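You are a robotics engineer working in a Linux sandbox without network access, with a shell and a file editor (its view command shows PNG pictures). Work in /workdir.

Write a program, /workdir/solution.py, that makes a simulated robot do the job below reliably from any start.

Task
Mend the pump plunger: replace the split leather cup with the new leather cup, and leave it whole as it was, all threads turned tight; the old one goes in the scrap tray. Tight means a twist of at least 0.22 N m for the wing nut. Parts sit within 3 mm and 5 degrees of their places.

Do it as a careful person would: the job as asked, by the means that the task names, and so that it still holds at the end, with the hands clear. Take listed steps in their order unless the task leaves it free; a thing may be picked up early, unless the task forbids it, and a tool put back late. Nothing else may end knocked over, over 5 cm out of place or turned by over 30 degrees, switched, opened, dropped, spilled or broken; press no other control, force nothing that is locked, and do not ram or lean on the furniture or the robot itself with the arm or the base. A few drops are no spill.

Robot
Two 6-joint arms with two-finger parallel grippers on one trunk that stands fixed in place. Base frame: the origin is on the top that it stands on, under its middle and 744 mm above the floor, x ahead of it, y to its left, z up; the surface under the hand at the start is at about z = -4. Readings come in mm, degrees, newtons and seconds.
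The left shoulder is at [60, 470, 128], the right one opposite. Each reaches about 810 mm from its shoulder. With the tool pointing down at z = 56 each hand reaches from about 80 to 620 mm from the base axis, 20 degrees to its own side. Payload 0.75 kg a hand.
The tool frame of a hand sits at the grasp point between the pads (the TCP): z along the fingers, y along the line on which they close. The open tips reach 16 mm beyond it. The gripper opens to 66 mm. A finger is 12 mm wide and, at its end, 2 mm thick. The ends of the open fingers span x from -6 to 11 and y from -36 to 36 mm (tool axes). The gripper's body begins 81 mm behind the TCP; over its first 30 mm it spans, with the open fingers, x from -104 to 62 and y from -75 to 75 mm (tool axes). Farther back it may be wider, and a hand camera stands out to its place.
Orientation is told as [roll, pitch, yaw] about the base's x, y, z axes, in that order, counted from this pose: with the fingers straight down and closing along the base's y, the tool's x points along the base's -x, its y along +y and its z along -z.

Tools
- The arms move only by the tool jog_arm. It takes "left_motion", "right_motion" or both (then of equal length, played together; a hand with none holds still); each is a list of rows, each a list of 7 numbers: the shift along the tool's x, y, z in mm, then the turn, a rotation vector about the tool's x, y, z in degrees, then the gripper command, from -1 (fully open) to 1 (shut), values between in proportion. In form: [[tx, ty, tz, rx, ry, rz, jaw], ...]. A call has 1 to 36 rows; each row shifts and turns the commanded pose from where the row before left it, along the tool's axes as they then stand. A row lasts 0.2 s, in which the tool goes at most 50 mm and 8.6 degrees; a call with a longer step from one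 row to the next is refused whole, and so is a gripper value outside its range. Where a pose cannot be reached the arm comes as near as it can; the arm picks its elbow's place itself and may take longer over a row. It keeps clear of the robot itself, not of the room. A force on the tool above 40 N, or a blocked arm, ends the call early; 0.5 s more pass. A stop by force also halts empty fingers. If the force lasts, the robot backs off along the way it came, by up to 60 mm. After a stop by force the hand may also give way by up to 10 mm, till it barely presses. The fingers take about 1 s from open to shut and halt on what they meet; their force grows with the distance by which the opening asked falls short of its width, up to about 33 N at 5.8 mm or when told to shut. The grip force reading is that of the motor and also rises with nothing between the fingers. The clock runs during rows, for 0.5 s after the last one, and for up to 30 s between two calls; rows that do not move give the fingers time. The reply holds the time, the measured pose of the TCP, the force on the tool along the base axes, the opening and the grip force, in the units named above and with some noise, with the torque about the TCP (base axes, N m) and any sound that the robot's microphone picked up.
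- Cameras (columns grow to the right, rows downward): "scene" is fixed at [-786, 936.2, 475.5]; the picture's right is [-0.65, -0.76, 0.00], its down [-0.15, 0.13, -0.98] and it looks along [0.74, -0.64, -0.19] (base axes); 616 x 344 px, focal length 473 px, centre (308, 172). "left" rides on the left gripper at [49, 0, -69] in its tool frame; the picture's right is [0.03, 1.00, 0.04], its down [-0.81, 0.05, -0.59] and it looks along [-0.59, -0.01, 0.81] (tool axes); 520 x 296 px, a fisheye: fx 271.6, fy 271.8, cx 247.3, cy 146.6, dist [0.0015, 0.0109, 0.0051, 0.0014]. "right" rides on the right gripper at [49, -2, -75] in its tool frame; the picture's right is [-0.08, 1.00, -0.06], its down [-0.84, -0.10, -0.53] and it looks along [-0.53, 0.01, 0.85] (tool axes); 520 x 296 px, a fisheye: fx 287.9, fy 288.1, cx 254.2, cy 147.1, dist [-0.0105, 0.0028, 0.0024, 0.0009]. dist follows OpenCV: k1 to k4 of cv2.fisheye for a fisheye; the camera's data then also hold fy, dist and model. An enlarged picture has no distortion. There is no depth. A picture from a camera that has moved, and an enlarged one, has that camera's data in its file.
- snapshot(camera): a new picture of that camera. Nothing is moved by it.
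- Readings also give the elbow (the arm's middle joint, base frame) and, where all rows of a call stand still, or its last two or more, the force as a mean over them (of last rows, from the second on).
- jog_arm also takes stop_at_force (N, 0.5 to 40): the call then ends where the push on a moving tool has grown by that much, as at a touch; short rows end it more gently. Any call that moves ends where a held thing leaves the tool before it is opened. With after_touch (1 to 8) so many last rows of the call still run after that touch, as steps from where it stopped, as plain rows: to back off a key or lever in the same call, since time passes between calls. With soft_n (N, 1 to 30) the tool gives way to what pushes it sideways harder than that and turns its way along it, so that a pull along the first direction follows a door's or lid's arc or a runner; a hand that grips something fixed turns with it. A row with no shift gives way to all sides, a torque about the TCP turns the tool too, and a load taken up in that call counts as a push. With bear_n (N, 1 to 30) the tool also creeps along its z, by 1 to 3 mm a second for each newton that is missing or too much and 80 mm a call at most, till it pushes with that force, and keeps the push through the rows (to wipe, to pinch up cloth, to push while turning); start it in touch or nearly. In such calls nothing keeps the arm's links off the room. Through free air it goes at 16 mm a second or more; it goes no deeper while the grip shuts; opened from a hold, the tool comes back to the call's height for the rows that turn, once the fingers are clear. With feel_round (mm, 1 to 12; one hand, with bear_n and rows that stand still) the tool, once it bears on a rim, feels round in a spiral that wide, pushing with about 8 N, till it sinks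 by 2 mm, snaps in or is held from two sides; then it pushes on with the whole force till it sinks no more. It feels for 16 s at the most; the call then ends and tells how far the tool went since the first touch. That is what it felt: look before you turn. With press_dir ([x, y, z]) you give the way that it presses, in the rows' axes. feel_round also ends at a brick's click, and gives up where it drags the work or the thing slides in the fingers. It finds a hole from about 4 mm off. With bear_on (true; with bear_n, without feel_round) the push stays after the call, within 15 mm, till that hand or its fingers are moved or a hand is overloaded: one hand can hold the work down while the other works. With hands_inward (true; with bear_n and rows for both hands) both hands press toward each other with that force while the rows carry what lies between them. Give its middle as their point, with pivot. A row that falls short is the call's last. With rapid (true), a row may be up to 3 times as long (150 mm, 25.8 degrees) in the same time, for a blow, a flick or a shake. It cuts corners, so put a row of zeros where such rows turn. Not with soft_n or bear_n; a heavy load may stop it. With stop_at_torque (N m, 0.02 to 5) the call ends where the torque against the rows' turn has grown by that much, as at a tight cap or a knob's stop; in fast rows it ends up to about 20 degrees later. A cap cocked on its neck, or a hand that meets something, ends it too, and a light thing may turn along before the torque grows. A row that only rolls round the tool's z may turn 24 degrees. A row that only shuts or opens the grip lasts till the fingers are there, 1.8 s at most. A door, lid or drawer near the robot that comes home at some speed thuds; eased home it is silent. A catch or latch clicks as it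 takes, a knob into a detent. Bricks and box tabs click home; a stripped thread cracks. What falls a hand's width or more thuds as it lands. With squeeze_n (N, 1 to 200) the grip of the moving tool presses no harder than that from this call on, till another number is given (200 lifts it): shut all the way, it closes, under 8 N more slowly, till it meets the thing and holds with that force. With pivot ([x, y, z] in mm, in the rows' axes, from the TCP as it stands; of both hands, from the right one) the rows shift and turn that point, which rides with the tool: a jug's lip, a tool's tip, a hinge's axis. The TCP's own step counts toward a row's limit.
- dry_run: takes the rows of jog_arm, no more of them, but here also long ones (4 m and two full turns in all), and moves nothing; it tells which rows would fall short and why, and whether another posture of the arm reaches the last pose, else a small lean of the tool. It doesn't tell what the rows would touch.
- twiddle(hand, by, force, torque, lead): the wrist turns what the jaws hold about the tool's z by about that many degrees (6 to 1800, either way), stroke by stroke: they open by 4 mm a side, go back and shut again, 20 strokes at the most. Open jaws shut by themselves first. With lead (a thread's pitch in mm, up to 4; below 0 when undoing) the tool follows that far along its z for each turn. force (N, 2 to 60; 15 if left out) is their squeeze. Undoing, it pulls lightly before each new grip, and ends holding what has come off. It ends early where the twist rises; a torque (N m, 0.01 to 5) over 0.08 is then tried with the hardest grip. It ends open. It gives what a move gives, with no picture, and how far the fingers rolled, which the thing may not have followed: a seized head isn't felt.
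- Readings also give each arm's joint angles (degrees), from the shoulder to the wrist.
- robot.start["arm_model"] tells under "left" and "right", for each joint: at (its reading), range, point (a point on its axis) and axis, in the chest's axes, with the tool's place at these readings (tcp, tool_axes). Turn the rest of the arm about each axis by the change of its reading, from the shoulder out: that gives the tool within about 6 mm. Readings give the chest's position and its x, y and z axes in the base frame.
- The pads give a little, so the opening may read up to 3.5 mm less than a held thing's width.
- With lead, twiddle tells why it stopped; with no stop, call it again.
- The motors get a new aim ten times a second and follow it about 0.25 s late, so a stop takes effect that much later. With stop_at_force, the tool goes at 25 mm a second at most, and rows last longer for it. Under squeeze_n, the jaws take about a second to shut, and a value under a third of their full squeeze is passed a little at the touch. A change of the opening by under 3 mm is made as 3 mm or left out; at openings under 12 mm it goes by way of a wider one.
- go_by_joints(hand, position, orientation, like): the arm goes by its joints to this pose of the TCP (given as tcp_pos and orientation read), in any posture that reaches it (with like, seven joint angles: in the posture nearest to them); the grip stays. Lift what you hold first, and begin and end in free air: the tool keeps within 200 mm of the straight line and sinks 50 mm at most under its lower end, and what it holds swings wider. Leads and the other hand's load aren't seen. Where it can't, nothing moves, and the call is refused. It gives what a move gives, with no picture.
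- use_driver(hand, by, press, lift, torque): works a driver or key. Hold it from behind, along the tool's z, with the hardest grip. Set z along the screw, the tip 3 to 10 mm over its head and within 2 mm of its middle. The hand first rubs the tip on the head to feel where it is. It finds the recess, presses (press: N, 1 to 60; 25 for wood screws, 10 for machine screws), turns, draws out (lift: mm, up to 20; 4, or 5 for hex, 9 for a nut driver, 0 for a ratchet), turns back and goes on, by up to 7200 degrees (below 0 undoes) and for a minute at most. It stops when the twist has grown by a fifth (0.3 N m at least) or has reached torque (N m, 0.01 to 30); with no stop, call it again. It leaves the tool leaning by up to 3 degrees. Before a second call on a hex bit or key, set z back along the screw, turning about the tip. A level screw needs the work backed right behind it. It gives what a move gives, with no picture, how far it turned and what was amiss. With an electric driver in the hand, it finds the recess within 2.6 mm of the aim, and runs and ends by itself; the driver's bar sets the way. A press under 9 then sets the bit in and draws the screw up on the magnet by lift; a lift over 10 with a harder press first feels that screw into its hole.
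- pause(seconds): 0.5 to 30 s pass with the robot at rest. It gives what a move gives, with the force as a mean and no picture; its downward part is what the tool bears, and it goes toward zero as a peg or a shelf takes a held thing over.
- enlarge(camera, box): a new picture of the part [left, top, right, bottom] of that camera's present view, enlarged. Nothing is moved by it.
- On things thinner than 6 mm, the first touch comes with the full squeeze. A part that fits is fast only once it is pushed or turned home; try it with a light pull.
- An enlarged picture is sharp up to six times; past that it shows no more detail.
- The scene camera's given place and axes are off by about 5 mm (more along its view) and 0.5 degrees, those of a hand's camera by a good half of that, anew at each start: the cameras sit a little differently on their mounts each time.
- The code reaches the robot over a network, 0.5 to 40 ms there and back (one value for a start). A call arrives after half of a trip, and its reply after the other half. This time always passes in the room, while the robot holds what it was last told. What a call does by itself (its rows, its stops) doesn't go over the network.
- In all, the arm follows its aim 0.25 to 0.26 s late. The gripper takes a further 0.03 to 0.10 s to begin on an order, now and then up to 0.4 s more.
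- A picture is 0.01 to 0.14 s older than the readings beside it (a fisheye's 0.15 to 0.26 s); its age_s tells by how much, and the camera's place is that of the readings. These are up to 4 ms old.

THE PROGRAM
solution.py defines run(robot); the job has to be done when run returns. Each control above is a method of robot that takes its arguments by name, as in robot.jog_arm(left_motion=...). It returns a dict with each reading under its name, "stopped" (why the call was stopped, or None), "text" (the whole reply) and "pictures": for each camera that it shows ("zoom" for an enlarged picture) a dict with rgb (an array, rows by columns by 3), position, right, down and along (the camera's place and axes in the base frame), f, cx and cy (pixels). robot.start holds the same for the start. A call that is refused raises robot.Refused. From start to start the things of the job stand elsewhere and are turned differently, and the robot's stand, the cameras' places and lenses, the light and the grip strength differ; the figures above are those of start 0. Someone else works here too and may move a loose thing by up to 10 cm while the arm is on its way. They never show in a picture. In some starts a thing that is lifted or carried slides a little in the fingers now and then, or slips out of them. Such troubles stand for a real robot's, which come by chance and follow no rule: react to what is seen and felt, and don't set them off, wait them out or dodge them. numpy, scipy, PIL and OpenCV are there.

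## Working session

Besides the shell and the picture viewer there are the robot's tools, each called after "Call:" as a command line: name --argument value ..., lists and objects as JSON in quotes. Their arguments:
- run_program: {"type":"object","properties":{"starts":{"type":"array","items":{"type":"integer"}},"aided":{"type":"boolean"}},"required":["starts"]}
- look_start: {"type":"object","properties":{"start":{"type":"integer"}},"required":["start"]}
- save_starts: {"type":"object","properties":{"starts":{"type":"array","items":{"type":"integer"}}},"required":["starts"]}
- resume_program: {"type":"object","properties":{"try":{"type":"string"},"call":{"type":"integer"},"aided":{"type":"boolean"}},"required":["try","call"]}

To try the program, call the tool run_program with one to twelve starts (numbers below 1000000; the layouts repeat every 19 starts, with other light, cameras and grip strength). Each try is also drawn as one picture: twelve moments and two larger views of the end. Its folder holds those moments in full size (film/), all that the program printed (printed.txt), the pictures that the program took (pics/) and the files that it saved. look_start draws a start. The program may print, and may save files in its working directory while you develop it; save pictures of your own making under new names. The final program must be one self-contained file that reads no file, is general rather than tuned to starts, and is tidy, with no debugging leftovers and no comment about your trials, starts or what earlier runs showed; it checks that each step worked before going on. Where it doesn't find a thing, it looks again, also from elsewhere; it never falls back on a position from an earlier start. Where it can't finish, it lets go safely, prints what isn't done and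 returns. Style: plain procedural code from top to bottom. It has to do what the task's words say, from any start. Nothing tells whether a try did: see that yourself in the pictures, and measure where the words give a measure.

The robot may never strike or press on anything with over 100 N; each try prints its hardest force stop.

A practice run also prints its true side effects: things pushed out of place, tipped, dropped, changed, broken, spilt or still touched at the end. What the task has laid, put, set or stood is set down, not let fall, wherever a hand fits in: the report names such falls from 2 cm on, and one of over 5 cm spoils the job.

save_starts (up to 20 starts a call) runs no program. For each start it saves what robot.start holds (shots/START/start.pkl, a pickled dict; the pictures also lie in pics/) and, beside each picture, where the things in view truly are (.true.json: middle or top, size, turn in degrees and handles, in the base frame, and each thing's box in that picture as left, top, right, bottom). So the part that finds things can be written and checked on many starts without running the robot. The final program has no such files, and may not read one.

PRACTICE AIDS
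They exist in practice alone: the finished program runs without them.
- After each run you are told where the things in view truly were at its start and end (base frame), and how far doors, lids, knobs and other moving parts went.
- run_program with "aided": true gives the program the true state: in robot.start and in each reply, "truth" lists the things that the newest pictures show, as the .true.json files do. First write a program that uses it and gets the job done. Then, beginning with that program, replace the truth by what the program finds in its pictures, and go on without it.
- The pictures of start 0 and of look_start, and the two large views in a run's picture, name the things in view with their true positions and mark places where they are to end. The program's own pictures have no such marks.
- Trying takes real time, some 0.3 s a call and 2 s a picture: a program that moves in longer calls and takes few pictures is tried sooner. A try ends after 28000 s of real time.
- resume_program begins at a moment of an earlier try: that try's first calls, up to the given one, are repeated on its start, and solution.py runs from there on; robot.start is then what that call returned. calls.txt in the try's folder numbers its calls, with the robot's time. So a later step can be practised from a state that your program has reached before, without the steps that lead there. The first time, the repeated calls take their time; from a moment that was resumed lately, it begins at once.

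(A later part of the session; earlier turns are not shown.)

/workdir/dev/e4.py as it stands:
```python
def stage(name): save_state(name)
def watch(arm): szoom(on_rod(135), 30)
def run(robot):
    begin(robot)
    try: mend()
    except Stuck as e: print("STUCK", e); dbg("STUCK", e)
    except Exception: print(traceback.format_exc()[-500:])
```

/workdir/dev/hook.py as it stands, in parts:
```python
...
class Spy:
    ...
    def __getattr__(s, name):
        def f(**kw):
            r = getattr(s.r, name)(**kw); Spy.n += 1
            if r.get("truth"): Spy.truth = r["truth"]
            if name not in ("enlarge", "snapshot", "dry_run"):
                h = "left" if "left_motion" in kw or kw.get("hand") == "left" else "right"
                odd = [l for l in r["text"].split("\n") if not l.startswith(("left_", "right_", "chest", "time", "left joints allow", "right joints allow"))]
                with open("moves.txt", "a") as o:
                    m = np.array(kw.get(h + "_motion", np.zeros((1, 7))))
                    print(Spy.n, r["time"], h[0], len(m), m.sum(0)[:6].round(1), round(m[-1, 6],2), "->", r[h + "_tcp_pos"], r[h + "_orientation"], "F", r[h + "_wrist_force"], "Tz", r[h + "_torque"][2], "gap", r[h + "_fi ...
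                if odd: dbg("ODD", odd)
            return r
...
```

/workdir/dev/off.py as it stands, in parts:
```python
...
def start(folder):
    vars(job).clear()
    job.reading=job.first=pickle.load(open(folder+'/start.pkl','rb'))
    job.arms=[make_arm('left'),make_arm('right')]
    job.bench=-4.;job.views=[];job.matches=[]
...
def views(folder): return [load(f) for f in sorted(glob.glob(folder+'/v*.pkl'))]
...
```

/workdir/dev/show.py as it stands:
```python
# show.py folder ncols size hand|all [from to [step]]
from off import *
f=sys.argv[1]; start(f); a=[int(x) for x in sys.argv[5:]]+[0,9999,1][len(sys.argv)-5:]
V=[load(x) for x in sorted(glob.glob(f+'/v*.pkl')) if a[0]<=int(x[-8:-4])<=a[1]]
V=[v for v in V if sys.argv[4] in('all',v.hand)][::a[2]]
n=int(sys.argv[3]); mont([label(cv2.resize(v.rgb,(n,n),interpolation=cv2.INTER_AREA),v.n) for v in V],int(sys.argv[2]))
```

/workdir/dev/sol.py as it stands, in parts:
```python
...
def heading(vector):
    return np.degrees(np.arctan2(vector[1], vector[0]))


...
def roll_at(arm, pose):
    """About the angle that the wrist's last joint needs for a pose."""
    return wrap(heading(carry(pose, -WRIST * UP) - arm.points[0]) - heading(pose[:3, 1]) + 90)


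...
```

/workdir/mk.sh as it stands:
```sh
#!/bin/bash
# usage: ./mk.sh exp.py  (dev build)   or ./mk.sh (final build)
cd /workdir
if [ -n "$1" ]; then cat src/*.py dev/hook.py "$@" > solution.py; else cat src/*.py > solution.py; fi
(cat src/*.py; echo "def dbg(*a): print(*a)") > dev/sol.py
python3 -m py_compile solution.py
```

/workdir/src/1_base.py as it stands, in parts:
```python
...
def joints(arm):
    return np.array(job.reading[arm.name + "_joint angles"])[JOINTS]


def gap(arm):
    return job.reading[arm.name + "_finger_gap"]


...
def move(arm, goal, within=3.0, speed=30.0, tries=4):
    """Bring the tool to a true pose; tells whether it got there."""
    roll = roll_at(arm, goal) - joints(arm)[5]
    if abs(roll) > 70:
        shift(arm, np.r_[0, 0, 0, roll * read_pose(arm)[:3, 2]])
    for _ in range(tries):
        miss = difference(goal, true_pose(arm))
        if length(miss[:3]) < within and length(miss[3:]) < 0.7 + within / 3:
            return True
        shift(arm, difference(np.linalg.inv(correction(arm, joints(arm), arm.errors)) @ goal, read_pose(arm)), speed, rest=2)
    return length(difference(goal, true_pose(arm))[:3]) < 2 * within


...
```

Call:
run_program --starts '[38,39,40,50]' --aided true

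```text
start 38: the program ran to its end; ended at 36 s after 35 calls; force stops 0; side effects: none; picture: runs/013_start38/film.png
truly, at the start (base frame, mm): leather cup middle [121.0, 128.0, 4.0], turned -16.0 degrees; leather cup middle [207.0, -36.0, 113.0], turned -91.0 degrees; brass follower middle [207.0, -36.0, 129.0], turned -91.0 degrees; steel collar middle [207.0, -36.0, 141.0], turned -91.0 degrees; wing nut middle [207.0, -36.0, 157.0], turned 32.0 degrees; split leather cup middle [207.0, -36.0, 91.0], turned -91.0 degrees; scrap top [156.0, -165.0, 0.0], turned -71.0 degrees; plunger leaflet middle [489.0, -58.0, 124.0], turned -82.0 degrees; scrap tray middle [156.0, -165.0, 8.0], turned -71.0 degrees
truly, at the end (base frame, mm): leather cup middle [121.0, 128.0, 4.0], turned -16.0 degrees; leather cup middle [207.0, -36.0, 113.0], turned -91.0 degrees; brass follower middle [207.0, -36.0, 129.0], turned -91.0 degrees; steel collar middle [207.0, -36.0, 141.0], turned -91.0 degrees; wing nut middle [207.0, -36.0, 157.0], turned 32.0 degrees; split leather cup middle [207.0, -36.0, 91.0], turned -91.0 degrees; scrap top [156.0, -165.0, 0.0], turned -71.0 degrees; scrap tray middle [156.0, -165.0, 8.0], turned -71.0 degrees; plunger leaflet middle [489.0, -58.0, 124.0], turned -82.0 degrees
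STUCK the left hand does not get to where it has to

start 39: the program ran to its end; ended at 36 s after 35 calls; force stops 0; side effects: none; picture: runs/013_start39/film.png
truly, at the start (base frame, mm): leather cup middle [229.0, 146.0, 7.0], turned -176.0 degrees; leather cup middle [222.0, -11.0, 114.0], turned -86.0 degrees; brass follower middle [222.0, -11.0, 129.0], turned -86.0 degrees; steel collar middle [222.0, -11.0, 141.0], turned -86.0 degrees; wing nut middle [222.0, -11.0, 158.0], turned -70.0 degrees; split leather cup middle [222.0, -11.0, 92.0], turned -86.0 degrees; scrap top [128.0, -164.0, 3.0], turned -95.0 degrees; plunger leaflet middle [463.0, 5.0, 132.0], turned -80.0 degrees; scrap tray middle [128.0, -164.0, 11.0], turned -95.0 degrees
truly, at the end (base frame, mm): leather cup middle [229.0, 146.0, 7.0], turned -176.0 degrees; leather cup middle [222.0, -11.0, 114.0], turned -86.0 degrees; brass follower middle [222.0, -11.0, 129.0], turned -86.0 degrees; steel collar middle [222.0, -11.0, 141.0], turned -86.0 degrees; wing nut middle [222.0, -11.0, 158.0], turned -70.0 degrees; split leather cup middle [222.0, -11.0, 92.0], turned -86.0 degrees; scrap top [128.0, -164.0, 3.0], turned -95.0 degrees; scrap tray middle [128.0, -164.0, 11.0], turned -95.0 degrees
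STUCK the left hand does not get to where it has to

start 40: the program ran to its end; ended at 38 s after 36 calls; force stops 0; side effects: none; picture: runs/013_start40/film.png
truly, at the start (base frame, mm): leather cup middle [273.0, 59.0, 88.0], turned -90.0 degrees; leather cup middle [244.0, 164.0, -1.0], turned 86.0 degrees; brass follower middle [273.0, 59.0, 127.0], turned -90.0 degrees; steel collar middle [273.0, 59.0, 139.0], turned -90.0 degrees; wing nut middle [273.0, 59.0, 156.0], turned -90.0 degrees; split leather cup middle [273.0, 59.0, 110.0], turned -90.0 degrees; scrap top [338.0, -215.0, -5.0], turned -83.0 degrees; scrap tray middle [338.0, -215.0, 3.0], turned -83.0 degrees; plunger leaflet middle [531.0, 182.0, 116.0], turned -73.0 degrees
truly, at the end (base frame, mm): leather cup middle [273.0, 59.0, 88.0], turned -90.0 degrees; leather cup middle [244.0, 164.0, -1.0], turned 86.0 degrees; brass follower middle [273.0, 59.0, 127.0], turned -90.0 degrees; steel collar middle [273.0, 59.0, 139.0], turned -90.0 degrees; wing nut middle [273.0, 59.0, 156.0], turned -90.0 degrees; split leather cup middle [273.0, 59.0, 110.0], turned -90.0 degrees; scrap top [338.0, -215.0, -5.0], turned -83.0 degrees; scrap tray middle [338.0, -215.0, 3.0], turned -83.0 degrees
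STUCK the left hand does not get to where it has to

start 50: the program ran to its end; ended at 35 s after 35 calls; force stops 0; side effects: none; picture: runs/013_start50/film.png
truly, at the start (base frame, mm): leather cup middle [261.0, 8.0, 97.0], turned -95.0 degrees; leather cup middle [304.0, 105.0, 5.0], turned 139.0 degrees; brass follower middle [261.0, 8.0, 137.0], turned -95.0 degrees; steel collar middle [261.0, 8.0, 150.0], turned -95.0 degrees; wing nut middle [261.0, 8.0, 169.0], turned 100.0 degrees; split leather cup middle [261.0, 8.0, 120.0], turned -95.0 degrees; scrap top [158.0, -144.0, 0.0], turned -112.0 degrees; scrap tray middle [158.0, -144.0, 8.0], turned -112.0 degrees; plunger leaflet middle [533.0, 79.0, 133.0], turned -91.0 degrees
truly, at the end (base frame, mm): leather cup middle [261.0, 8.0, 97.0], turned -95.0 degrees; leather cup middle [304.0, 105.0, 5.0], turned 139.0 degrees; brass follower middle [261.0, 8.0, 137.0], turned -95.0 degrees; steel collar middle [261.0, 8.0, 150.0], turned -95.0 degrees; wing nut middle [261.0, 8.0, 169.0], turned 100.0 degrees; split leather cup middle [261.0, 8.0, 120.0], turned -95.0 degrees; scrap top [158.0, -144.0, 0.0], turned -112.0 degrees; scrap tray middle [158.0, -144.0, 8.0], turned -112.0 degrees
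STUCK the left hand does not get to where it has to
```

```bash
cd /workdir && sed -n '6,16p' runs/013_start38/moves.txt | cut -c1-330
```

```text
9 14.8 l 12 [-74.7 122.2  -6.8   5.2   8.9 -57.4] -1.0 -> [225.7, 113.5, 310.9] [0.2, 9.6, -160.9] F [-4.3, 13.8, -10.1] Tz -0.1 gap 66.0 0.1
11 16.7 l 11 [  0.5  -4.3  -3.5  -0.4  -1.1 188.9] -1.0 -> [222.7, 114.4, 310.0] [-9.4, 0.9, 117.8] F [-2.5, 7.5, -8.6] Tz -0.01 gap 66.0 0.2 left hand out of reach, approached as far as the arm can: row 6 (row 6: joint 6 at its end (1 is at the shoulder); short by 1.0 mm and 13.0 degrees)
12 19.8 l 13 [-133.5  -46.1  -12.3   -2.3    2.3  -67.3] -1.0 -> [130.1, 232.4, 310.7] [0.7, 9.3, -175.5] F [3.0, -9.9, 7.4] Tz -0.11 gap 66.0 0.0
14 21.6 l 5 [ 0.   0.   0.  -0.   0.  90.9] -1.0 -> [126.8, 232.3, 310.8] [-9.3, 2.3, 105.0] F [1.4, -1.9, -1.9] Tz -0.02 gap 66.0 0.0 left hand out of reach, approached as far as the arm can: row 5 (row 5: joint 6 at its end (1 is at the shoulder); short by 2.0 mm and 11.0 degrees)
15 22.5 l 28 [ 17.9 -65.6  21.   21.   12.9 172.3] -1.0 -> [126.2, 229.8, 311.6] [-9.4, 2.3, 104.6] F [-0.7, 7.9, -10.4] Tz -0.03 gap 66.0 0.1 left hand out of reach, approached as far as the arm can: row 2 (row 2: joint 6 at its end (1 is at the shoulder); short by 5.0 mm and 7.0 degrees)
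16 23.2 l 27 [ 11.  -65.   19.2  18.8  13.  172.1] -1.0 -> [125.0, 229.6, 311.6] [-9.4, 2.3, 104.4] F [0.4, 6.9, -7.3] Tz -0.08 gap 66.0 0.1 left hand out of reach, approached as far as the arm can: row 1 (row 1: joint 6 at its end (1 is at the shoulder); short by 4.0 mm and 7.0 degrees)
17 23.9 l 27 [ 10.1 -65.2  19.4  18.7  12.9 171.9] -1.0 -> [124.9, 228.6, 311.6] [-9.8, 2.4, 104.0] F [0.1, 2.5, -0.9] Tz -0.01 gap 66.0 0.0 left hand out of reach, approached as far as the arm can: row 1 (row 1: joint 6 at its end (1 is at the shoulder); short by 4.0 mm and 7.0 degrees)
18 24.6 l 27 [  9.6 -64.7  19.6  18.4  13.4 171.5] -1.0 -> [123.7, 228.4, 312.0] [-10.0, 2.5, 103.7] F [0.6, 6.7, -7.3] Tz -0.05 gap 66.0 0.0 left hand out of reach, approached as far as the arm can: row 1 (row 1: joint 6 at its end (1 is at the shoulder); short by 4.0 mm and 7.0 degrees)
20 25.5 l 6 [ -0.   0.  -0.  -0.  -0. 120.] -1.0 -> [123.0, 228.2, 311.8] [-10.0, 2.5, 103.5] F [0.1, 4.3, -2.5] Tz -0.02 gap 66.0 0.0 left hand out of reach, approached as far as the arm can: row 1 (row 1: joint 6 at its end (1 is at the shoulder); short by 2.0 mm and 20.0 degrees)
21 26.2 l 19 [  17.7 -119.8   18.3   -8.9    8.3  113.4] -1.0 -> [122.0, 227.9, 311.9] [-10.1, 2.5, 103.2] F [-0.5, 4.5, -1.6] Tz 0.03 gap 66.0 0.1 left hand out of reach, approached as far as the arm can: row 1 (row 1: joint 6 at its end (1 is at the shoulder); short by 9.0 mm and 6.0 degrees)
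22 27.0 l 19 [  16.6 -120.7   18.7   -8.9    8.5  113. ] -1.0 -> [120.9, 227.5, 311.9] [-10.1, 2.5, 103.0] F [0.3, 4.5, -2.8] Tz -0.03 gap 66.0 0.1 left hand out of reach, approached as far as the arm can: row 1 (row 1: joint 6 at its end (1 is at the shoulder); short by 8.0 mm and 6.0 degrees)
```

```bash
cd /workdir && python3 - <<'E'
import sys; sys.path.insert(0,'dev')
from off import *
for f,r in (('runs/013_start38',slice(0,8)),('runs/011_start25',slice(24,32)),('runs/011_start20',slice(0,11))):
  start(f)
  for v in views(f)[r]: print(v.n,v.hand,v.angles,round(roll_at(v.arm,v.tool)),round(heading(v.tool[:3,1])-90))
E
grep -n "joint 6" runs/011_start25/moves.txt | head -2 | cut -c1-300; grep -B3 -m1 "joint 6" runs/011_start25/moves.txt | cut -c1-200
```

```text
3 left [ 33.1 -19.3  91.2   1.5 107.9  -6.3] 7 -40
4 left [ 33.1 -19.3  91.2   1.5 107.9  -6.3] 7 -40
7 left [ 42.6   4.5  67.8  -0.1 107.4 -88.2] 88 -131
10 left [ 70.    8.9  63.1 -10.2 107.4 -94.1] 91 -161
13 left [ 81.  -20.4  95.4  -9.5 103.4 -97. ] 95 -176
19 left [  83.4  -20.    94.9  -10.5  103.6 -175.4] 172 -256
25 left [  84.6  -19.9   94.9  -10.8  103.5 -175.4] 172 -257
30 left [  85.3  -19.6   94.9  -10.8  103.7 -175.5] 173 -258
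58 right [ 74.9  25.1  57.    4.6  99.4 122.2] 120 -43
61 right [75.1 24.7 57.   4.6 99.7  2.3] 0 77
66 right [  75.1   24.7   57.     4.5   99.3 -117.9] -120 -163
68 right [ 75.2  24.2  62.6   4.4  94.3 -88.1] -90 -193
74 right [  75.9   24.2   62.7    4.    94.1 -174.9] -177 -105
80 right [75.2 24.6 61.8  4.8 95.  -6.8] -9 86
85 right [75.2 23.9 67.3  4.6 89.5 -6.8] -9 86
86 right [75.2 23.9 67.3  4.6 89.5 -6.8] -9 86
3 left [ 33.3 -19.4  91.1   1.3 108.   -6.4] 7 -40
5 left [ 43.1   3.9  69.4  -1.2 105.9 -86.7] 86 -129
7 left [ 69.2   8.4  63.4  -8.5 107.  -93.6] 91 -160
9 left [77.2 -9.1 84.9 -3.5 90.3  6.8] -8 -70
11 left [ 64.8   7.4  65.5   1.2 106.5  54.7] -54 -10
13 left [ 75.4 -10.1  85.1  -7.5 113.7 142.7] -145 70
15 left [ 58.7 -26.2 131.8   0.3  74.1 108.9] -109 50
17 left [ 64.7 -33.1 146.6  -7.9  52.5  28.5] -24 -40
19 left [ 58.8 -20.6 140.6  -0.5  59.6 -50.4] 51 -109
21 left [  57.9  -21.9  137.1    0.9   65.3 -112.6] 112 -170
23 left [ 58.1 -12.  134.6   0.6  67.7  -3. ] 3 -61
41:70 123.0 r 28 [  -0.    -0.2   -0.6    0.4    0.1 -179.7] -1.0 -> [163.6, -8.2, 194.5] [-4.1, -1.4, -109.3] F [1.8, 4.9, -1.8] Tz -0.05 gap 66.0 0.0 right hand out of reach, approached as far as the arm can: row 14 (row 14: joint 6 at its end (1 is at the shoulder); short by 1.0 mm and 7.0 degree
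42:71 123.7 r 16 [ -1.6   1.5  -0.9   0.4   0.3 -92.5] -1.0 -> [162.6, -7.8, 194.6] [-4.1, -1.4, -109.1] F [1.7, 4.6, -2.0] Tz 0.0 gap 66.0 0.0 right hand out of reach, approached as far as the arm can: row 1 (row 1: joint 6 at its end (1 is at the shoulder); short by 1.0 mm and 6.0 degrees)
64 116.2 r 3 [ 2.1 -1.3 -2.   0.6  0.4  0.2] -1.0 -> [165.3, -10.5, 220.0] [-0.9, -4.9, -166.2] F [-1.6, -8.0, -5.3] Tz 0.01 gap 66.0 0.0
65 117.3 r 3 [ 1.  -1.1 -0.7  0.3  0.3  0.2] -1.0 -> [166.7, -9.0, 219.5] [-1.2, -4.4, -166.3] F [1.3, 4.2, -0.4] Tz 0.07 gap 66.0 0.0
67 119.5 r 8 [-2.3  1.6 20.3  0.2  0.2 30.1] -1.0 -> [166.1, -9.0, 194.8] [1.3, -4.4, 163.4] F [5.3, 18.2, 6.2] Tz 0.07 gap 66.0 0.0
70 123.0 r 28 [  -0.    -0.2   -0.6    0.4    0.1 -179.7] -1.0 -> [163.6, -8.2, 194.5] [-4.1, -1.4, -109.3] F [1.8, 4.9, -1.8] Tz -0.05 gap 66.0 0.0 right hand out of reach, approached as far as the a
```

```bash
cd /workdir && sed -i 's/joints(arm)\[5\]/wrist_roll(arm)/g' src/*.py && python3 - <<'E'
s=open('src/1_base.py').read()
s=s.replace('''def gap(arm):''','''def wrist_roll(arm):
    return -arm.side * joints(arm)[5]


def gap(arm):''')
open('src/1_base.py','w').write(s)
E
./mk.sh dev/e4.py
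```

```text
(no output)
```

Call:
run_program --starts '[38,39,40,50]' --aided true

```text
start 38: the program ran to its end; ended at 588 s after 545 calls; force stops 1, the hardest at 42 N; side effects: pl cup2 is still touched; picture: runs/014_start38/film.png
truly, at the start (base frame, mm): leather cup middle [121.0, 128.0, 4.0], turned -16.0 degrees; leather cup middle [207.0, -36.0, 113.0], turned -91.0 degrees; brass follower middle [207.0, -36.0, 129.0], turned -91.0 degrees; steel collar middle [207.0, -36.0, 141.0], turned -91.0 degrees; wing nut middle [207.0, -36.0, 157.0], turned 32.0 degrees; split leather cup middle [207.0, -36.0, 91.0], turned -91.0 degrees; scrap top [156.0, -165.0, 0.0], turned -71.0 degrees; plunger leaflet middle [489.0, -58.0, 124.0], turned -82.0 degrees; scrap tray middle [156.0, -165.0, 8.0], turned -71.0 degrees
truly, at the end (base frame, mm): leather cup middle [122.0, 128.0, 4.0], turned -16.0 degrees; brass spacer middle [266.0, -262.0, 5.0], turned -177.0 degrees; leather cup middle [295.0, -162.0, 4.0], turned -102.0 degrees; brass follower middle [182.0, -302.0, 4.0], turned -16.0 degrees; steel collar middle [30.0, -215.0, 1.0], turned -64.0 degrees; wing nut middle [95.0, -286.0, 8.0], turned 166.0 degrees; split leather cup middle [168.0, -160.0, 8.0], turned -92.0 degrees; scrap top [160.0, -166.0, 0.0], turned -69.0 degrees; scrap tray middle [160.0, -166.0, 8.0], turned -69.0 degrees; plunger leaflet middle [489.0, -58.0, 124.0], turned -82.0 degrees
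STUCK lost new cup

start 39: the program ran to its end; ended at 301 s after 211 calls; force stops 0; side effects: none; picture: runs/014_start39/film.png
truly, at the start (base frame, mm): leather cup middle [229.0, 146.0, 7.0], turned -176.0 degrees; leather cup middle [222.0, -11.0, 114.0], turned -86.0 degrees; brass follower middle [222.0, -11.0, 129.0], turned -86.0 degrees; steel collar middle [222.0, -11.0, 141.0], turned -86.0 degrees; wing nut middle [222.0, -11.0, 158.0], turned -70.0 degrees; split leather cup middle [222.0, -11.0, 92.0], turned -86.0 degrees; scrap top [128.0, -164.0, 3.0], turned -95.0 degrees; plunger leaflet middle [463.0, 5.0, 132.0], turned -80.0 degrees; scrap tray middle [128.0, -164.0, 11.0], turned -95.0 degrees
truly, at the end (base frame, mm): leather cup middle [229.0, 146.0, 7.0], turned -176.0 degrees; leather cup middle [222.0, -11.0, 114.0], turned -86.0 degrees; brass follower middle [222.0, -11.0, 129.0], turned -86.0 degrees; steel collar middle [222.0, -11.0, 141.0], turned -86.0 degrees; wing nut middle [347.0, 37.0, 11.0], turned -77.0 degrees; split leather cup middle [222.0, -11.0, 92.0], turned -86.0 degrees; scrap top [128.0, -164.0, 3.0], turned -95.0 degrees; scrap tray middle [128.0, -164.0, 11.0], turned -95.0 degrees; plunger leaflet middle [464.0, 5.0, 132.0], turned -80.0 degrees
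STUCK lost wing nut

start 40: the program ran to its end; ended at 495 s after 424 calls; force stops 0; side effects: pl split is still touched; picture: runs/014_start40/film.png
truly, at the start (base frame, mm): leather cup middle [273.0, 59.0, 88.0], turned -90.0 degrees; leather cup middle [244.0, 164.0, -1.0], turned 86.0 degrees; brass follower middle [273.0, 59.0, 127.0], turned -90.0 degrees; steel collar middle [273.0, 59.0, 139.0], turned -90.0 degrees; wing nut middle [273.0, 59.0, 156.0], turned -90.0 degrees; split leather cup middle [273.0, 59.0, 110.0], turned -90.0 degrees; scrap top [338.0, -215.0, -5.0], turned -83.0 degrees; scrap tray middle [338.0, -215.0, 3.0], turned -83.0 degrees; plunger leaflet middle [531.0, 182.0, 116.0], turned -73.0 degrees
truly, at the end (base frame, mm): leather cup middle [273.0, 59.0, 88.0], turned -90.0 degrees; brass spacer middle [273.0, 59.0, 105.0], turned -90.0 degrees; leather cup middle [244.0, 164.0, -1.0], turned 86.0 degrees; brass follower middle [254.0, 250.0, -1.0], turned -133.0 degrees; steel collar middle [145.0, 122.0, -5.0], turned -103.0 degrees; wing nut middle [172.0, 209.0, 2.0], turned -147.0 degrees; split leather cup middle [143.0, -17.0, -1.0], turned -57.0 degrees; scrap top [338.0, -215.0, -5.0], turned -83.0 degrees; scrap tray middle [338.0, -215.0, 3.0], turned -83.0 degrees; plunger leaflet middle [531.0, 182.0, 116.0], turned -73.0 degrees
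STUCK lost upper cup

start 50: the program ran to its end; ended at 303 s after 227 calls; force stops 0; side effects: pl follower is still touched; picture: runs/014_start50/film.png
truly, at the start (base frame, mm): leather cup middle [261.0, 8.0, 97.0], turned -95.0 degrees; leather cup middle [304.0, 105.0, 5.0], turned 139.0 degrees; brass follower middle [261.0, 8.0, 137.0], turned -95.0 degrees; steel collar middle [261.0, 8.0, 150.0], turned -95.0 degrees; wing nut middle [261.0, 8.0, 169.0], turned 100.0 degrees; split leather cup middle [261.0, 8.0, 120.0], turned -95.0 degrees; scrap top [158.0, -144.0, 0.0], turned -112.0 degrees; scrap tray middle [158.0, -144.0, 8.0], turned -112.0 degrees; plunger leaflet middle [533.0, 79.0, 133.0], turned -91.0 degrees
truly, at the end (base frame, mm): leather cup middle [261.0, 8.0, 97.0], turned -95.0 degrees; leather cup middle [304.0, 105.0, 5.0], turned 139.0 degrees; brass follower middle [261.0, 8.0, 137.0], turned -95.0 degrees; steel collar middle [261.0, 8.0, 150.0], turned -95.0 degrees; wing nut middle [193.0, 135.0, 8.0], turned -117.0 degrees; split leather cup middle [261.0, 8.0, 120.0], turned -95.0 degrees; scrap top [158.0, -144.0, 0.0], turned -112.0 degrees; scrap tray middle [158.0, -144.0, 8.0], turned -112.0 degrees; plunger leaflet middle [533.0, 79.0, 133.0], turned -91.0 degrees
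STUCK lost collar
```

```bash
cd /workdir; for s in 38 39 40 50; do echo == $s; grep -v "creep\|] nut \|turned\|plunger\|search" runs/014_start$s/dbg.txt | sed 's/  */ /g' | cut -c1-190 | tail -$([ $s = 38 ] && echo 22 || echo 9); done
```

```text
== 38
[526 563] STATE scrapped 526
[527 563] ODD ['stops so far: 1, the hardest at 42 N']
[528 566] ODD ['stops so far: 1, the hardest at 42 N']
[529 568] ODD ['stops so far: 1, the hardest at 42 N']
[530 572] ODD ['stops so far: 1, the hardest at 42 N']
[530 573] pick_up new cup left [119.51 130.14 -3.76] [45.13] 285 0
[531 573] ODD ['stops so far: 1, the hardest at 42 N']
[532 576] ODD ['stops so far: 1, the hardest at 42 N']
[533 577] ODD ['stops so far: 1, the hardest at 42 N']
[534 580] ODD ['stops so far: 1, the hardest at 42 N']
[535 581] seen [119.7 129.69 -3.88] 0.41
[536 581] ODD ['stops so far: 1, the hardest at 42 N']
[537 582] ODD ['stops so far: 1, the hardest at 42 N']
[538 582] ODD ['stops so far: 1, the hardest at 42 N']
[539 583] ODD ['stops so far: 1, the hardest at 42 N']
[540 584] ODD ['stops so far: 1, the hardest at 42 N']
[541 584] ODD ['stops so far: 1, the hardest at 42 N']
[542 585] ODD ['stops so far: 1, the hardest at 42 N']
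[543 586] ODD ['stops so far: 1, the hardest at 42 N']
[544 587] ODD ['stops so far: 1, the hardest at 42 N']
[545 588] hold new cup [ 0.42 0.53 21.82] 0.28 was [ 1.43 0. 19.43] tilt [ 1.03 -0.57 -1.12 -1.71 -2.41 0. ] 0.3 gap 49.0 56.6
[545 588] STUCK lost new cup
== 39
[94 146] measured 0.29 0.9700519397204634 [221.63 -11.65 0.16] 0.42707758019710523 0.8862444232704831 [np.float64(21.0), np.float64(92.0)]
[168 252] pull 0.6138575349392283 -0.24926099422725745
[177 262] pull 0.09992868386646592 -0.8115044488521868
[187 274] pull 2.7349074752543174 0.936181025540284
[188 274] ODD ['heard: thud']
[198 287] pull 2.9301145755417224 0.6148966189966689
[209 300] pull 4.808029701012202 4.626624319880284
[211 301] hold wing nut [-2.96 -0. 20.3 ] 0.0 was [-0.65 0. 21.19] tilt [ 0. -0. 0. 0. -0. -0.] 0.0 gap 0.0 41.2
[211 301] STUCK lost wing nut
== 40
[377 441] scrap ways [('right', 0, np.int64(45)), ('right', 15, np.int64(45)), ('right', 30, np.int64(45)), ('right', 40, np.int64(45))]
[377 441] free [144. -18. -8.78] 26.015107834047882
[377 441] set_down upper cup left [144. -18. -8.78] 330
[383 452] hold upper cup [ 2.24 0.32 20.41] 0.37 was [ 2.31 0.09 19.97] tilt [ 0.05 -0.02 -0.05 0.08 -0.31 0. ] 0.37 gap 56.3 58.3
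[401 465] laid -1.7 [142.61 -18.82 -8.91] [-0.79 0.11 1.58] 0.33
[407 477] pick_up upper cup right [142.61 -18.82 -8.91] [28.02] 0 0
[414 488] seen [142.76 -19.05 -8.2 ] 0.37
[424 495] hold upper cup [ 1.6 -1.62 20.69] 0.25 was [ 2.44 0. 19.4 ] tilt [ 1.56 0.49 -2.03 1.21 -2.85 0. ] 0.27 gap 51.0 58.3
[424 495] STUCK lost upper cup
== 50
[183 261] hold wing nut [-0.16 0.26 25.34] 0.36 was [ 0.15 0.06 24.99] tilt [-0.46 -0.6 0.63 -3.05 0.66 -0. ] 0.45 gap 45.0 44.7
[183 261] STATE off 183
[183 261] free [200. 136. -3.69] 26.58562148488221
[183 261] set_down wing nut left [200. 136. -3.69] 330
[190 272] hold wing nut [-0.07 -0.1 24.86] 0.37 was [-0.16 0.26 25.34] tilt [-0.4 -0.54 0.35 -3.07 1.06 -0. ] 0.44 gap 45.0 44.7
[208 284] laid -2.5 [198.85 136. -2.45] [-0.79 0.49 3.75] 0.49
[220 298] take_off collar [-0.17 -0.14 -2.81] 0.54
[227 303] hold collar [ 2.22 0.01 10.82] 0.57 was [ 2.18 0. 13.01] tilt [ 0. 0.04 -0.02 0.21 0.05 0. ] 0.57 gap 34.2 29.5
[227 303] STUCK lost collar
```

```bash
cd /workdir && sed -i 's/"left joints allow", "right joints allow"/"left joints allow", "right joints allow", "stops so far"/' dev/hook.py; grep -v "creep\|] nut \|turned\|plunger\|search\|so far: 1, the hardest at 42 N'\]$" runs/014_start38/dbg.txt | sed 's/  */ /g; s/was.*gap/gap/' | cut -c1-150 | head -70; grep "stopped\|Stopped\|force" runs/014_start38/dbg.txt | cut -c1-250; python3 dev/show.py runs/014_start38 7 260 all 225 999
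```

```text
[42 58] tray [ 169. -158.] [132. 132.] 0.29
[42 58] low 290.0 280.0 190.95535711415215
[60 95] low 320.0 280.0 108.97252186908108
[78 121] STATE survey 78
[96 148] measured 0.29 0.9846510923080517 [207.68 -32.11 -3.98] -3.759680450310384 0.32017294916335004 [np.float64(35.0), np.float64(146.0)]
[169 254] pull 2.9122335001463853 2.116542781657996
[171 255] hold wing nut [-0.59 0.17 22.51] 0.34 gap 42.0 41.8
[176 258] hold wing nut [-0.74 0.28 22.18] 0.36 gap 42.0 41.8
[176 258] STATE off 176
[176 258] free [ 102. -284. -3.76] 30.794891010932957
[176 258] set_down wing nut right [ 102. -284. -3.76] 75
[182 267] hold wing nut [-0.62 -0.03 22.48] 0.32 gap 42.0 41.8
[200 281] laid -6.6 [ 102.29 -281.79 -6.7 ] [0.23 1.5 3.69] 0.31
[211 295] take_off collar [-0.34 -0.02 -0.64] 0.51
[220 301] hold collar [ 1.76 0.12 16.42] 0.52 gap 26.5 27.6
[232 308] hold collar [ 1.76 0.26 16.67] 0.53 gap 26.5 27.6
[233 308] free [ 32. -214. -3.76] 27.613203685150253
[233 308] set_down collar right [ 32. -214. -3.76] 90
[240 320] hold collar [ 1.55 0.18 16.38] 0.51 gap 26.0 27.6
[257 332] laid -0.5 [ 33.54 -214. -3.45] [ 1.29 -0.83 0.85] 0.59
[268 345] take_off follower [-0.4 -0.04 -0.56] 0.49
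[276 351] hold follower [ 1.91 0.58 24.66] 0.45 gap 32.8 33.0
[290 360] hold follower [ 2.05 0.3 24.77] 0.5 gap 32.8 33.0
[291 360] free [ 186. -298. -3.76] 26.26510059073125
[291 360] set_down follower right [ 186. -298. -3.76] 135
[299 372] hold follower [ 2.32 0.17 25.3 ] 0.53 gap 32.2 33.0
[309 378] ODD ['stops so far: 1, the hardest at 42 N', 'stopped in row 1 (right hand): the force on the tool passed its limit at 42 N (the readings ar
[316 384] laid -1.6 [ 185.44 -299.12 -2.62] [-1.06 -0.53 2.47] 0.61
[333 403] take_off upper cup [-0.23 0.72 0.01] 0.29
[341 409] hold upper cup [ 1.52 0.13 19.1 ] 0.27 gap 55.0 56.6
[358 420] hold upper cup [ 1.13 -0.04 20.81] 0.3 gap 55.0 56.6
[359 420] free [ 298. -158. -3.76] 26.00135520136135
[359 420] set_down upper cup right [ 298. -158. -3.76] 60
[366 430] hold upper cup [ 1.01 0.19 20.94] 0.32 gap 55.0 56.6
[384 443] laid -2.0 [ 297.9 -156.83 -3.29] [-0.36 -0.89 2.57] 0.35
[399 458] take_off spacer [-0.6 -0.43 0.31] 0.39
[408 464] hold spacer [ 2. 0.28 18.54] 0.39 gap 45.8 45.3
[427 477] hold spacer [ 1.68 0.1 18.67] 0.49 gap 45.8 45.3
[428 477] free [ 270. -256. -3.76] 27.689805120745646
[428 477] set_down spacer right [ 270. -256. -3.76] 345
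[435 488] hold spacer [ 1.86 0.25 18.77] 0.41 gap 45.8 45.3
[450 499] laid -0.3 [ 269.11 -256.5 -2.17] [-0.13 -0.08 2.07] 0.45
[468 518] take_off lower cup [0.79 0.56 0.39] 0.32
[477 525] hold lower cup [ 1.74 0.24 17.77] 0.27 gap 54.8 56.6
[498 539] hold lower cup [ 1.84 0.27 18.13] 0.44 gap 54.8 56.6
[499 539] scrap ways [('left', 30, np.int64(270)), ('right', 0, np.int64(75)), ('right', 15, np.int64(75)), ('right', 30, np.int64(75)), ('right', 40,
[499 539] set_down lower cup right [ 169.25 -157.57 0.24] 75
[505 548] hold lower cup [ 1.84 0.04 18.25] 0.41 gap 54.8 56.6
[526 563] laid -1.8 [ 170.55 -155.33 0.08] [1.07 1.73 2.26] 0.34
[526 563] STATE scrapped 526
[530 573] pick_up new cup left [119.51 130.14 -3.76] [45.13] 285 0
[535 581] seen [119.7 129.69 -3.88] 0.41
[545 588] hold new cup [ 0.42 0.53 21.82] 0.28 gap 49.0 56.6
[545 588] STUCK lost new cup
[309 378] ODD ['stops so far: 1, the hardest at 42 N', 'stopped in row 1 (right hand): the force on the tool passed its limit at 42 N (the readings are from after the stop); the commanded pose is now the measured one']
```

View /workdir/pics/m7.png

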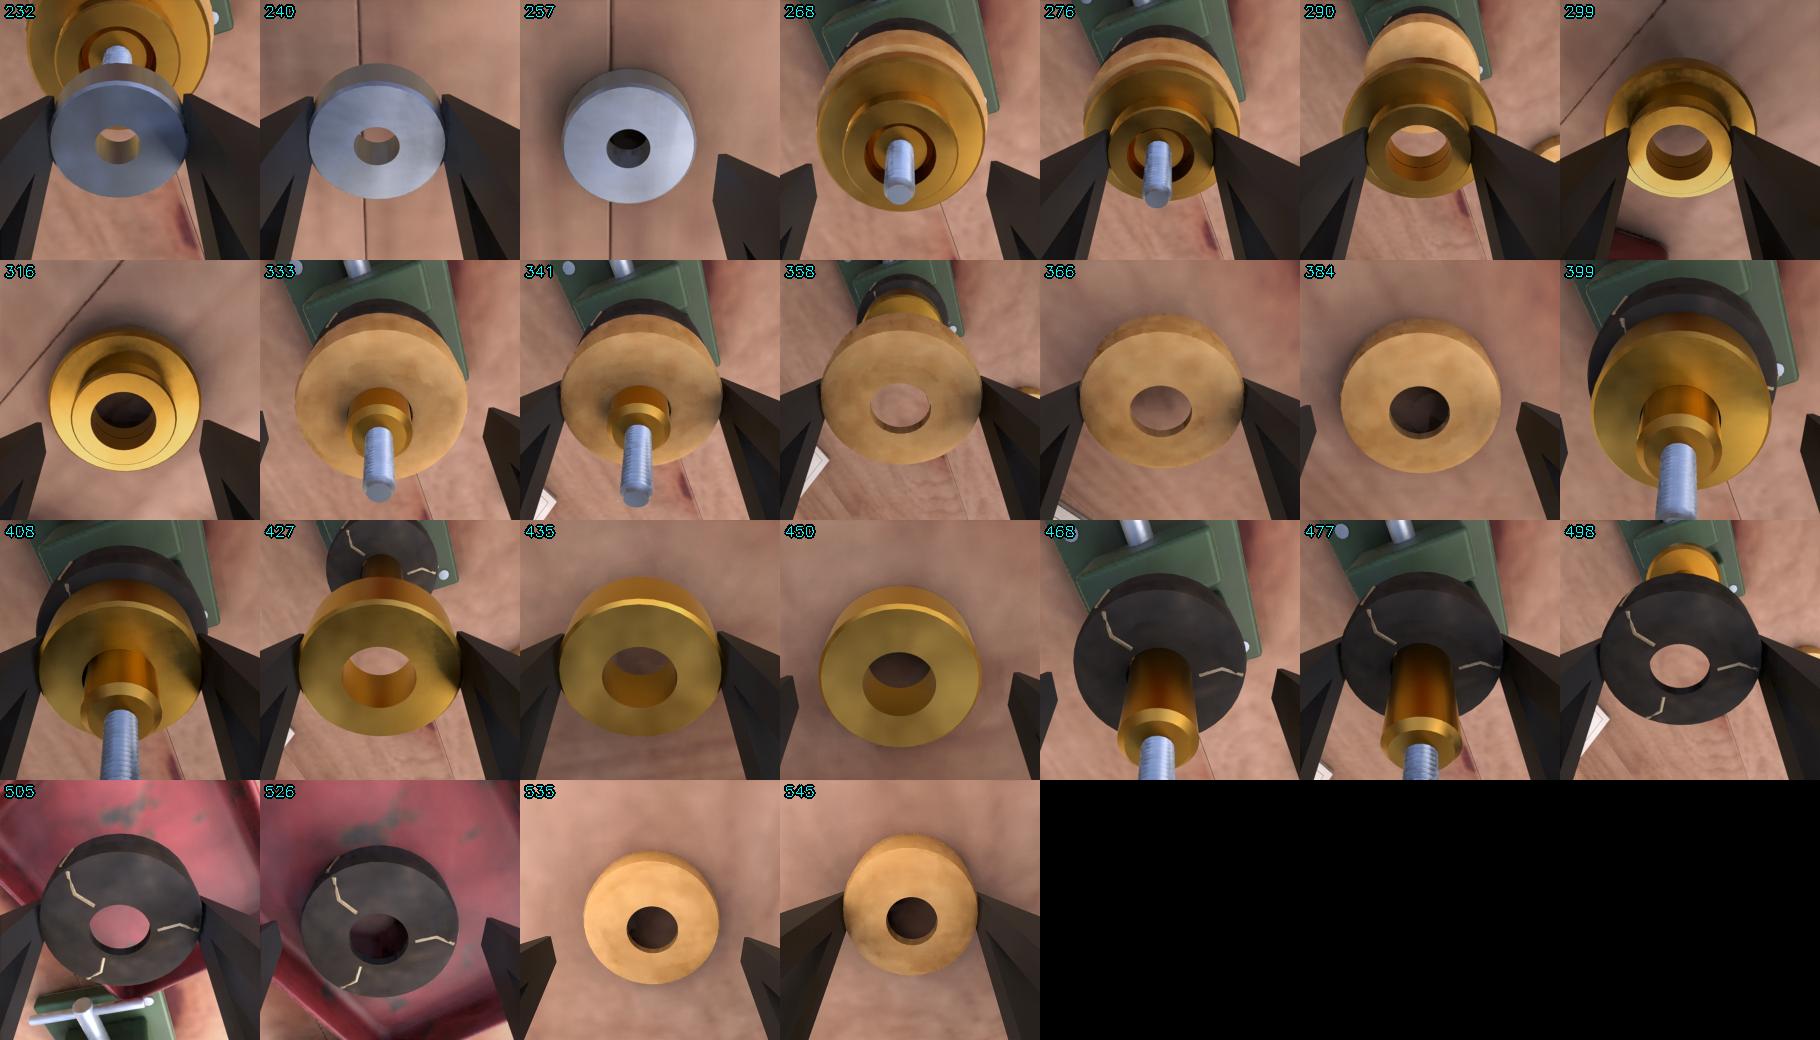

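```bash
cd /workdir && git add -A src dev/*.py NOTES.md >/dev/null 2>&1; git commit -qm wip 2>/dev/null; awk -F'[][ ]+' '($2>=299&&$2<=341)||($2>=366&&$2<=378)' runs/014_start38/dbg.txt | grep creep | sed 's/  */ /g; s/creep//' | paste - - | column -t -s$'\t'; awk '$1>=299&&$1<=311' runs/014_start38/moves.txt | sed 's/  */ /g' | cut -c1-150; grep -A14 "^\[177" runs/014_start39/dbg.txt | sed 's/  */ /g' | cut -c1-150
```

```text
300 372.5 r 1 [-0.2 -0.1 3. -0. 0. -0.1] 1.0 -> [187.5, -305.1, 36.2] [1.4, 2.9, 140.2] F [0.9, -0.2, 5.3] Tz 0.06 gap 32.2 33.4
301 373.2 r 1 [-0.1 -0. 3. -0. -0. -0.1] 1.0 -> [187.1, -305.2, 33.6] [1.4, 2.9, 140.2] F [0.7, 0.5, 5.1] Tz 0.02 gap 32.2 33.3
302 373.9 r 1 [-0.1 0. 3. -0. -0. -0.1] 1.0 -> [187.1, -304.9, 30.9] [1.4, 2.8, 140.1] F [1.4, 0.2, 4.7] Tz 0.01 gap 32.2 32.8
303 374.6 r 1 [-0.1 -0.1 3. -0. 0. -0.1] 1.0 -> [187.2, -304.8, 27.5] [1.3, 2.8, 140.1] F [0.5, -0.5, 5.3] Tz 0.02 gap 32.2 33.1
304 375.4 r 1 [-0.1 -0. 3. -0. -0. -0.1] 1.0 -> [186.9, -304.6, 24.0] [1.4, 2.8, 140.4] F [0.4, -0.4, 4.2] Tz -0.13 gap 32.2 32.9
305 376.1 r 1 [-0.1 0.1 3.1 -0. -0. -0. ] 1.0 -> [187.0, -304.6, 21.8] [1.4, 2.7, 140.4] F [-0.8, -0.2, 10.2] Tz -0.08 gap 32.2 32.6
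306 376.8 r 1 [-0.1 -0. 2.6 -0. 0. -0.1] 1.0 -> [187.5, -304.2, 21.5] [1.0, 2.7, 140.4] F [-4.2, -4.2, 22.0] Tz -0.12 gap 32.0 33.4
307 377.5 r 1 [-0.1 -0.1 3. -0.1 -0. -0.1] 1.0 -> [188.3, -303.3, 20.0] [0.9, 2.8, 140.5] F [-5.3, -6.4, 30.7] Tz -0.15 gap 32.0 32.5
308 378.2 r 1 [-0.1 0.6 1.4 -0.2 -0. -0. ] 1.0 -> [188.3, -303.3, 20.0] [0.9, 2.8, 140.5] F [-8.2, -9.1, 32.2] Tz -0.04 gap 32.0 33.2
309 379.2 r 1 [-0.2 0.6 2.1 -0.2 -0. -0. ] 1.0 -> [188.3, -303.3, 19.9] [0.8, 2.8, 140.5] F [1.5, -1.1, 3.2] Tz -0.07 gap 32.0 32.6 stops so far: 1, t
310 379.9 r 1 [-0.2 0.6 3. -0.2 -0. -0. ] 1.0 -> [188.3, -303.3, 19.9] [0.8, 2.8, 140.5] F [-4.7, -2.9, 10.5] Tz -0.11 gap 32.0 32.8 stops so far: 1, 
311 380.6 r 1 [ 0.3 0.1 -6.5 0. 0. 0. ] 1.0 -> [187.1, -305.6, 20.2] [1.6, 2.9, 140.6] F [0.7, 2.6, -7.0] Tz -0.03 gap 32.0 32.5 stops so far: 1, the 
[177 262] nut [-0.13 -0.2 0.36] 0.42 [0.24 0.08 8.14] -160.0 0.5 in tool [ 0.53 0.08 22.76]
[177 262] pull 0.09992868386646592 -0.8115044488521868
[180 266] nut [ 0.31 0.24 -0.11] 0.36 [-0.45 -0.18 8.73] -161.2 0.52 in tool [-0.28 -0.87 25.12]
[184 273] turned -179.6 None 41.2 [0.07, -0.05, -0.08]
[185 274] creep [ 0.3 0.19 2.99 0.11 -0.06 -0.4 ] 0.0 2.0
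[186 274] creep [ 0.49 0.71 0.27 0.46 -0.15 -0.41] 2.7 0.0
[187 274] nut [-0.03 -1.11 0.81] 0.43 [ 0.22 -0.18 10.29] 19.7 0.51 in tool [-0.38 -0. 21.12]
[187 274] pull 2.7349074752543174 0.936181025540284
[188 274] ODD ['heard: thud']
[190 278] nut [ 0.06 -0.03 0.17] 0.39 [0.83 0.01 9. ] 16.9 0.04 in tool [-0.5 0.81 22.04]
[195 286] turned -179.7 None 0.0 [0.25, -0.15, -0.03]
[196 286] creep [ 0.71 0.89 2.77 0.27 -0.23 -0.4 ] 0.2 2.0
[197 287] creep [ 0.59 0.92 0.07 0.24 -0.13 -0.41] 2.7 0.0
[198 287] nut [-0.16 0.12 1.08] 0.43 [ 0.08 -1.49 10.24] -163.4 0.37 in tool [-1.35 -1.92 17.66]
[198 287] pull 2.9301145755417224 0.6148966189966689
[201 291] nut [ 0.29 1.38 -0.14] 0.38 [ 0.42 0.24 12.51] -155.1 0.05 in tool [ 0.93 2.54 21.48]bash: column: command not found
```

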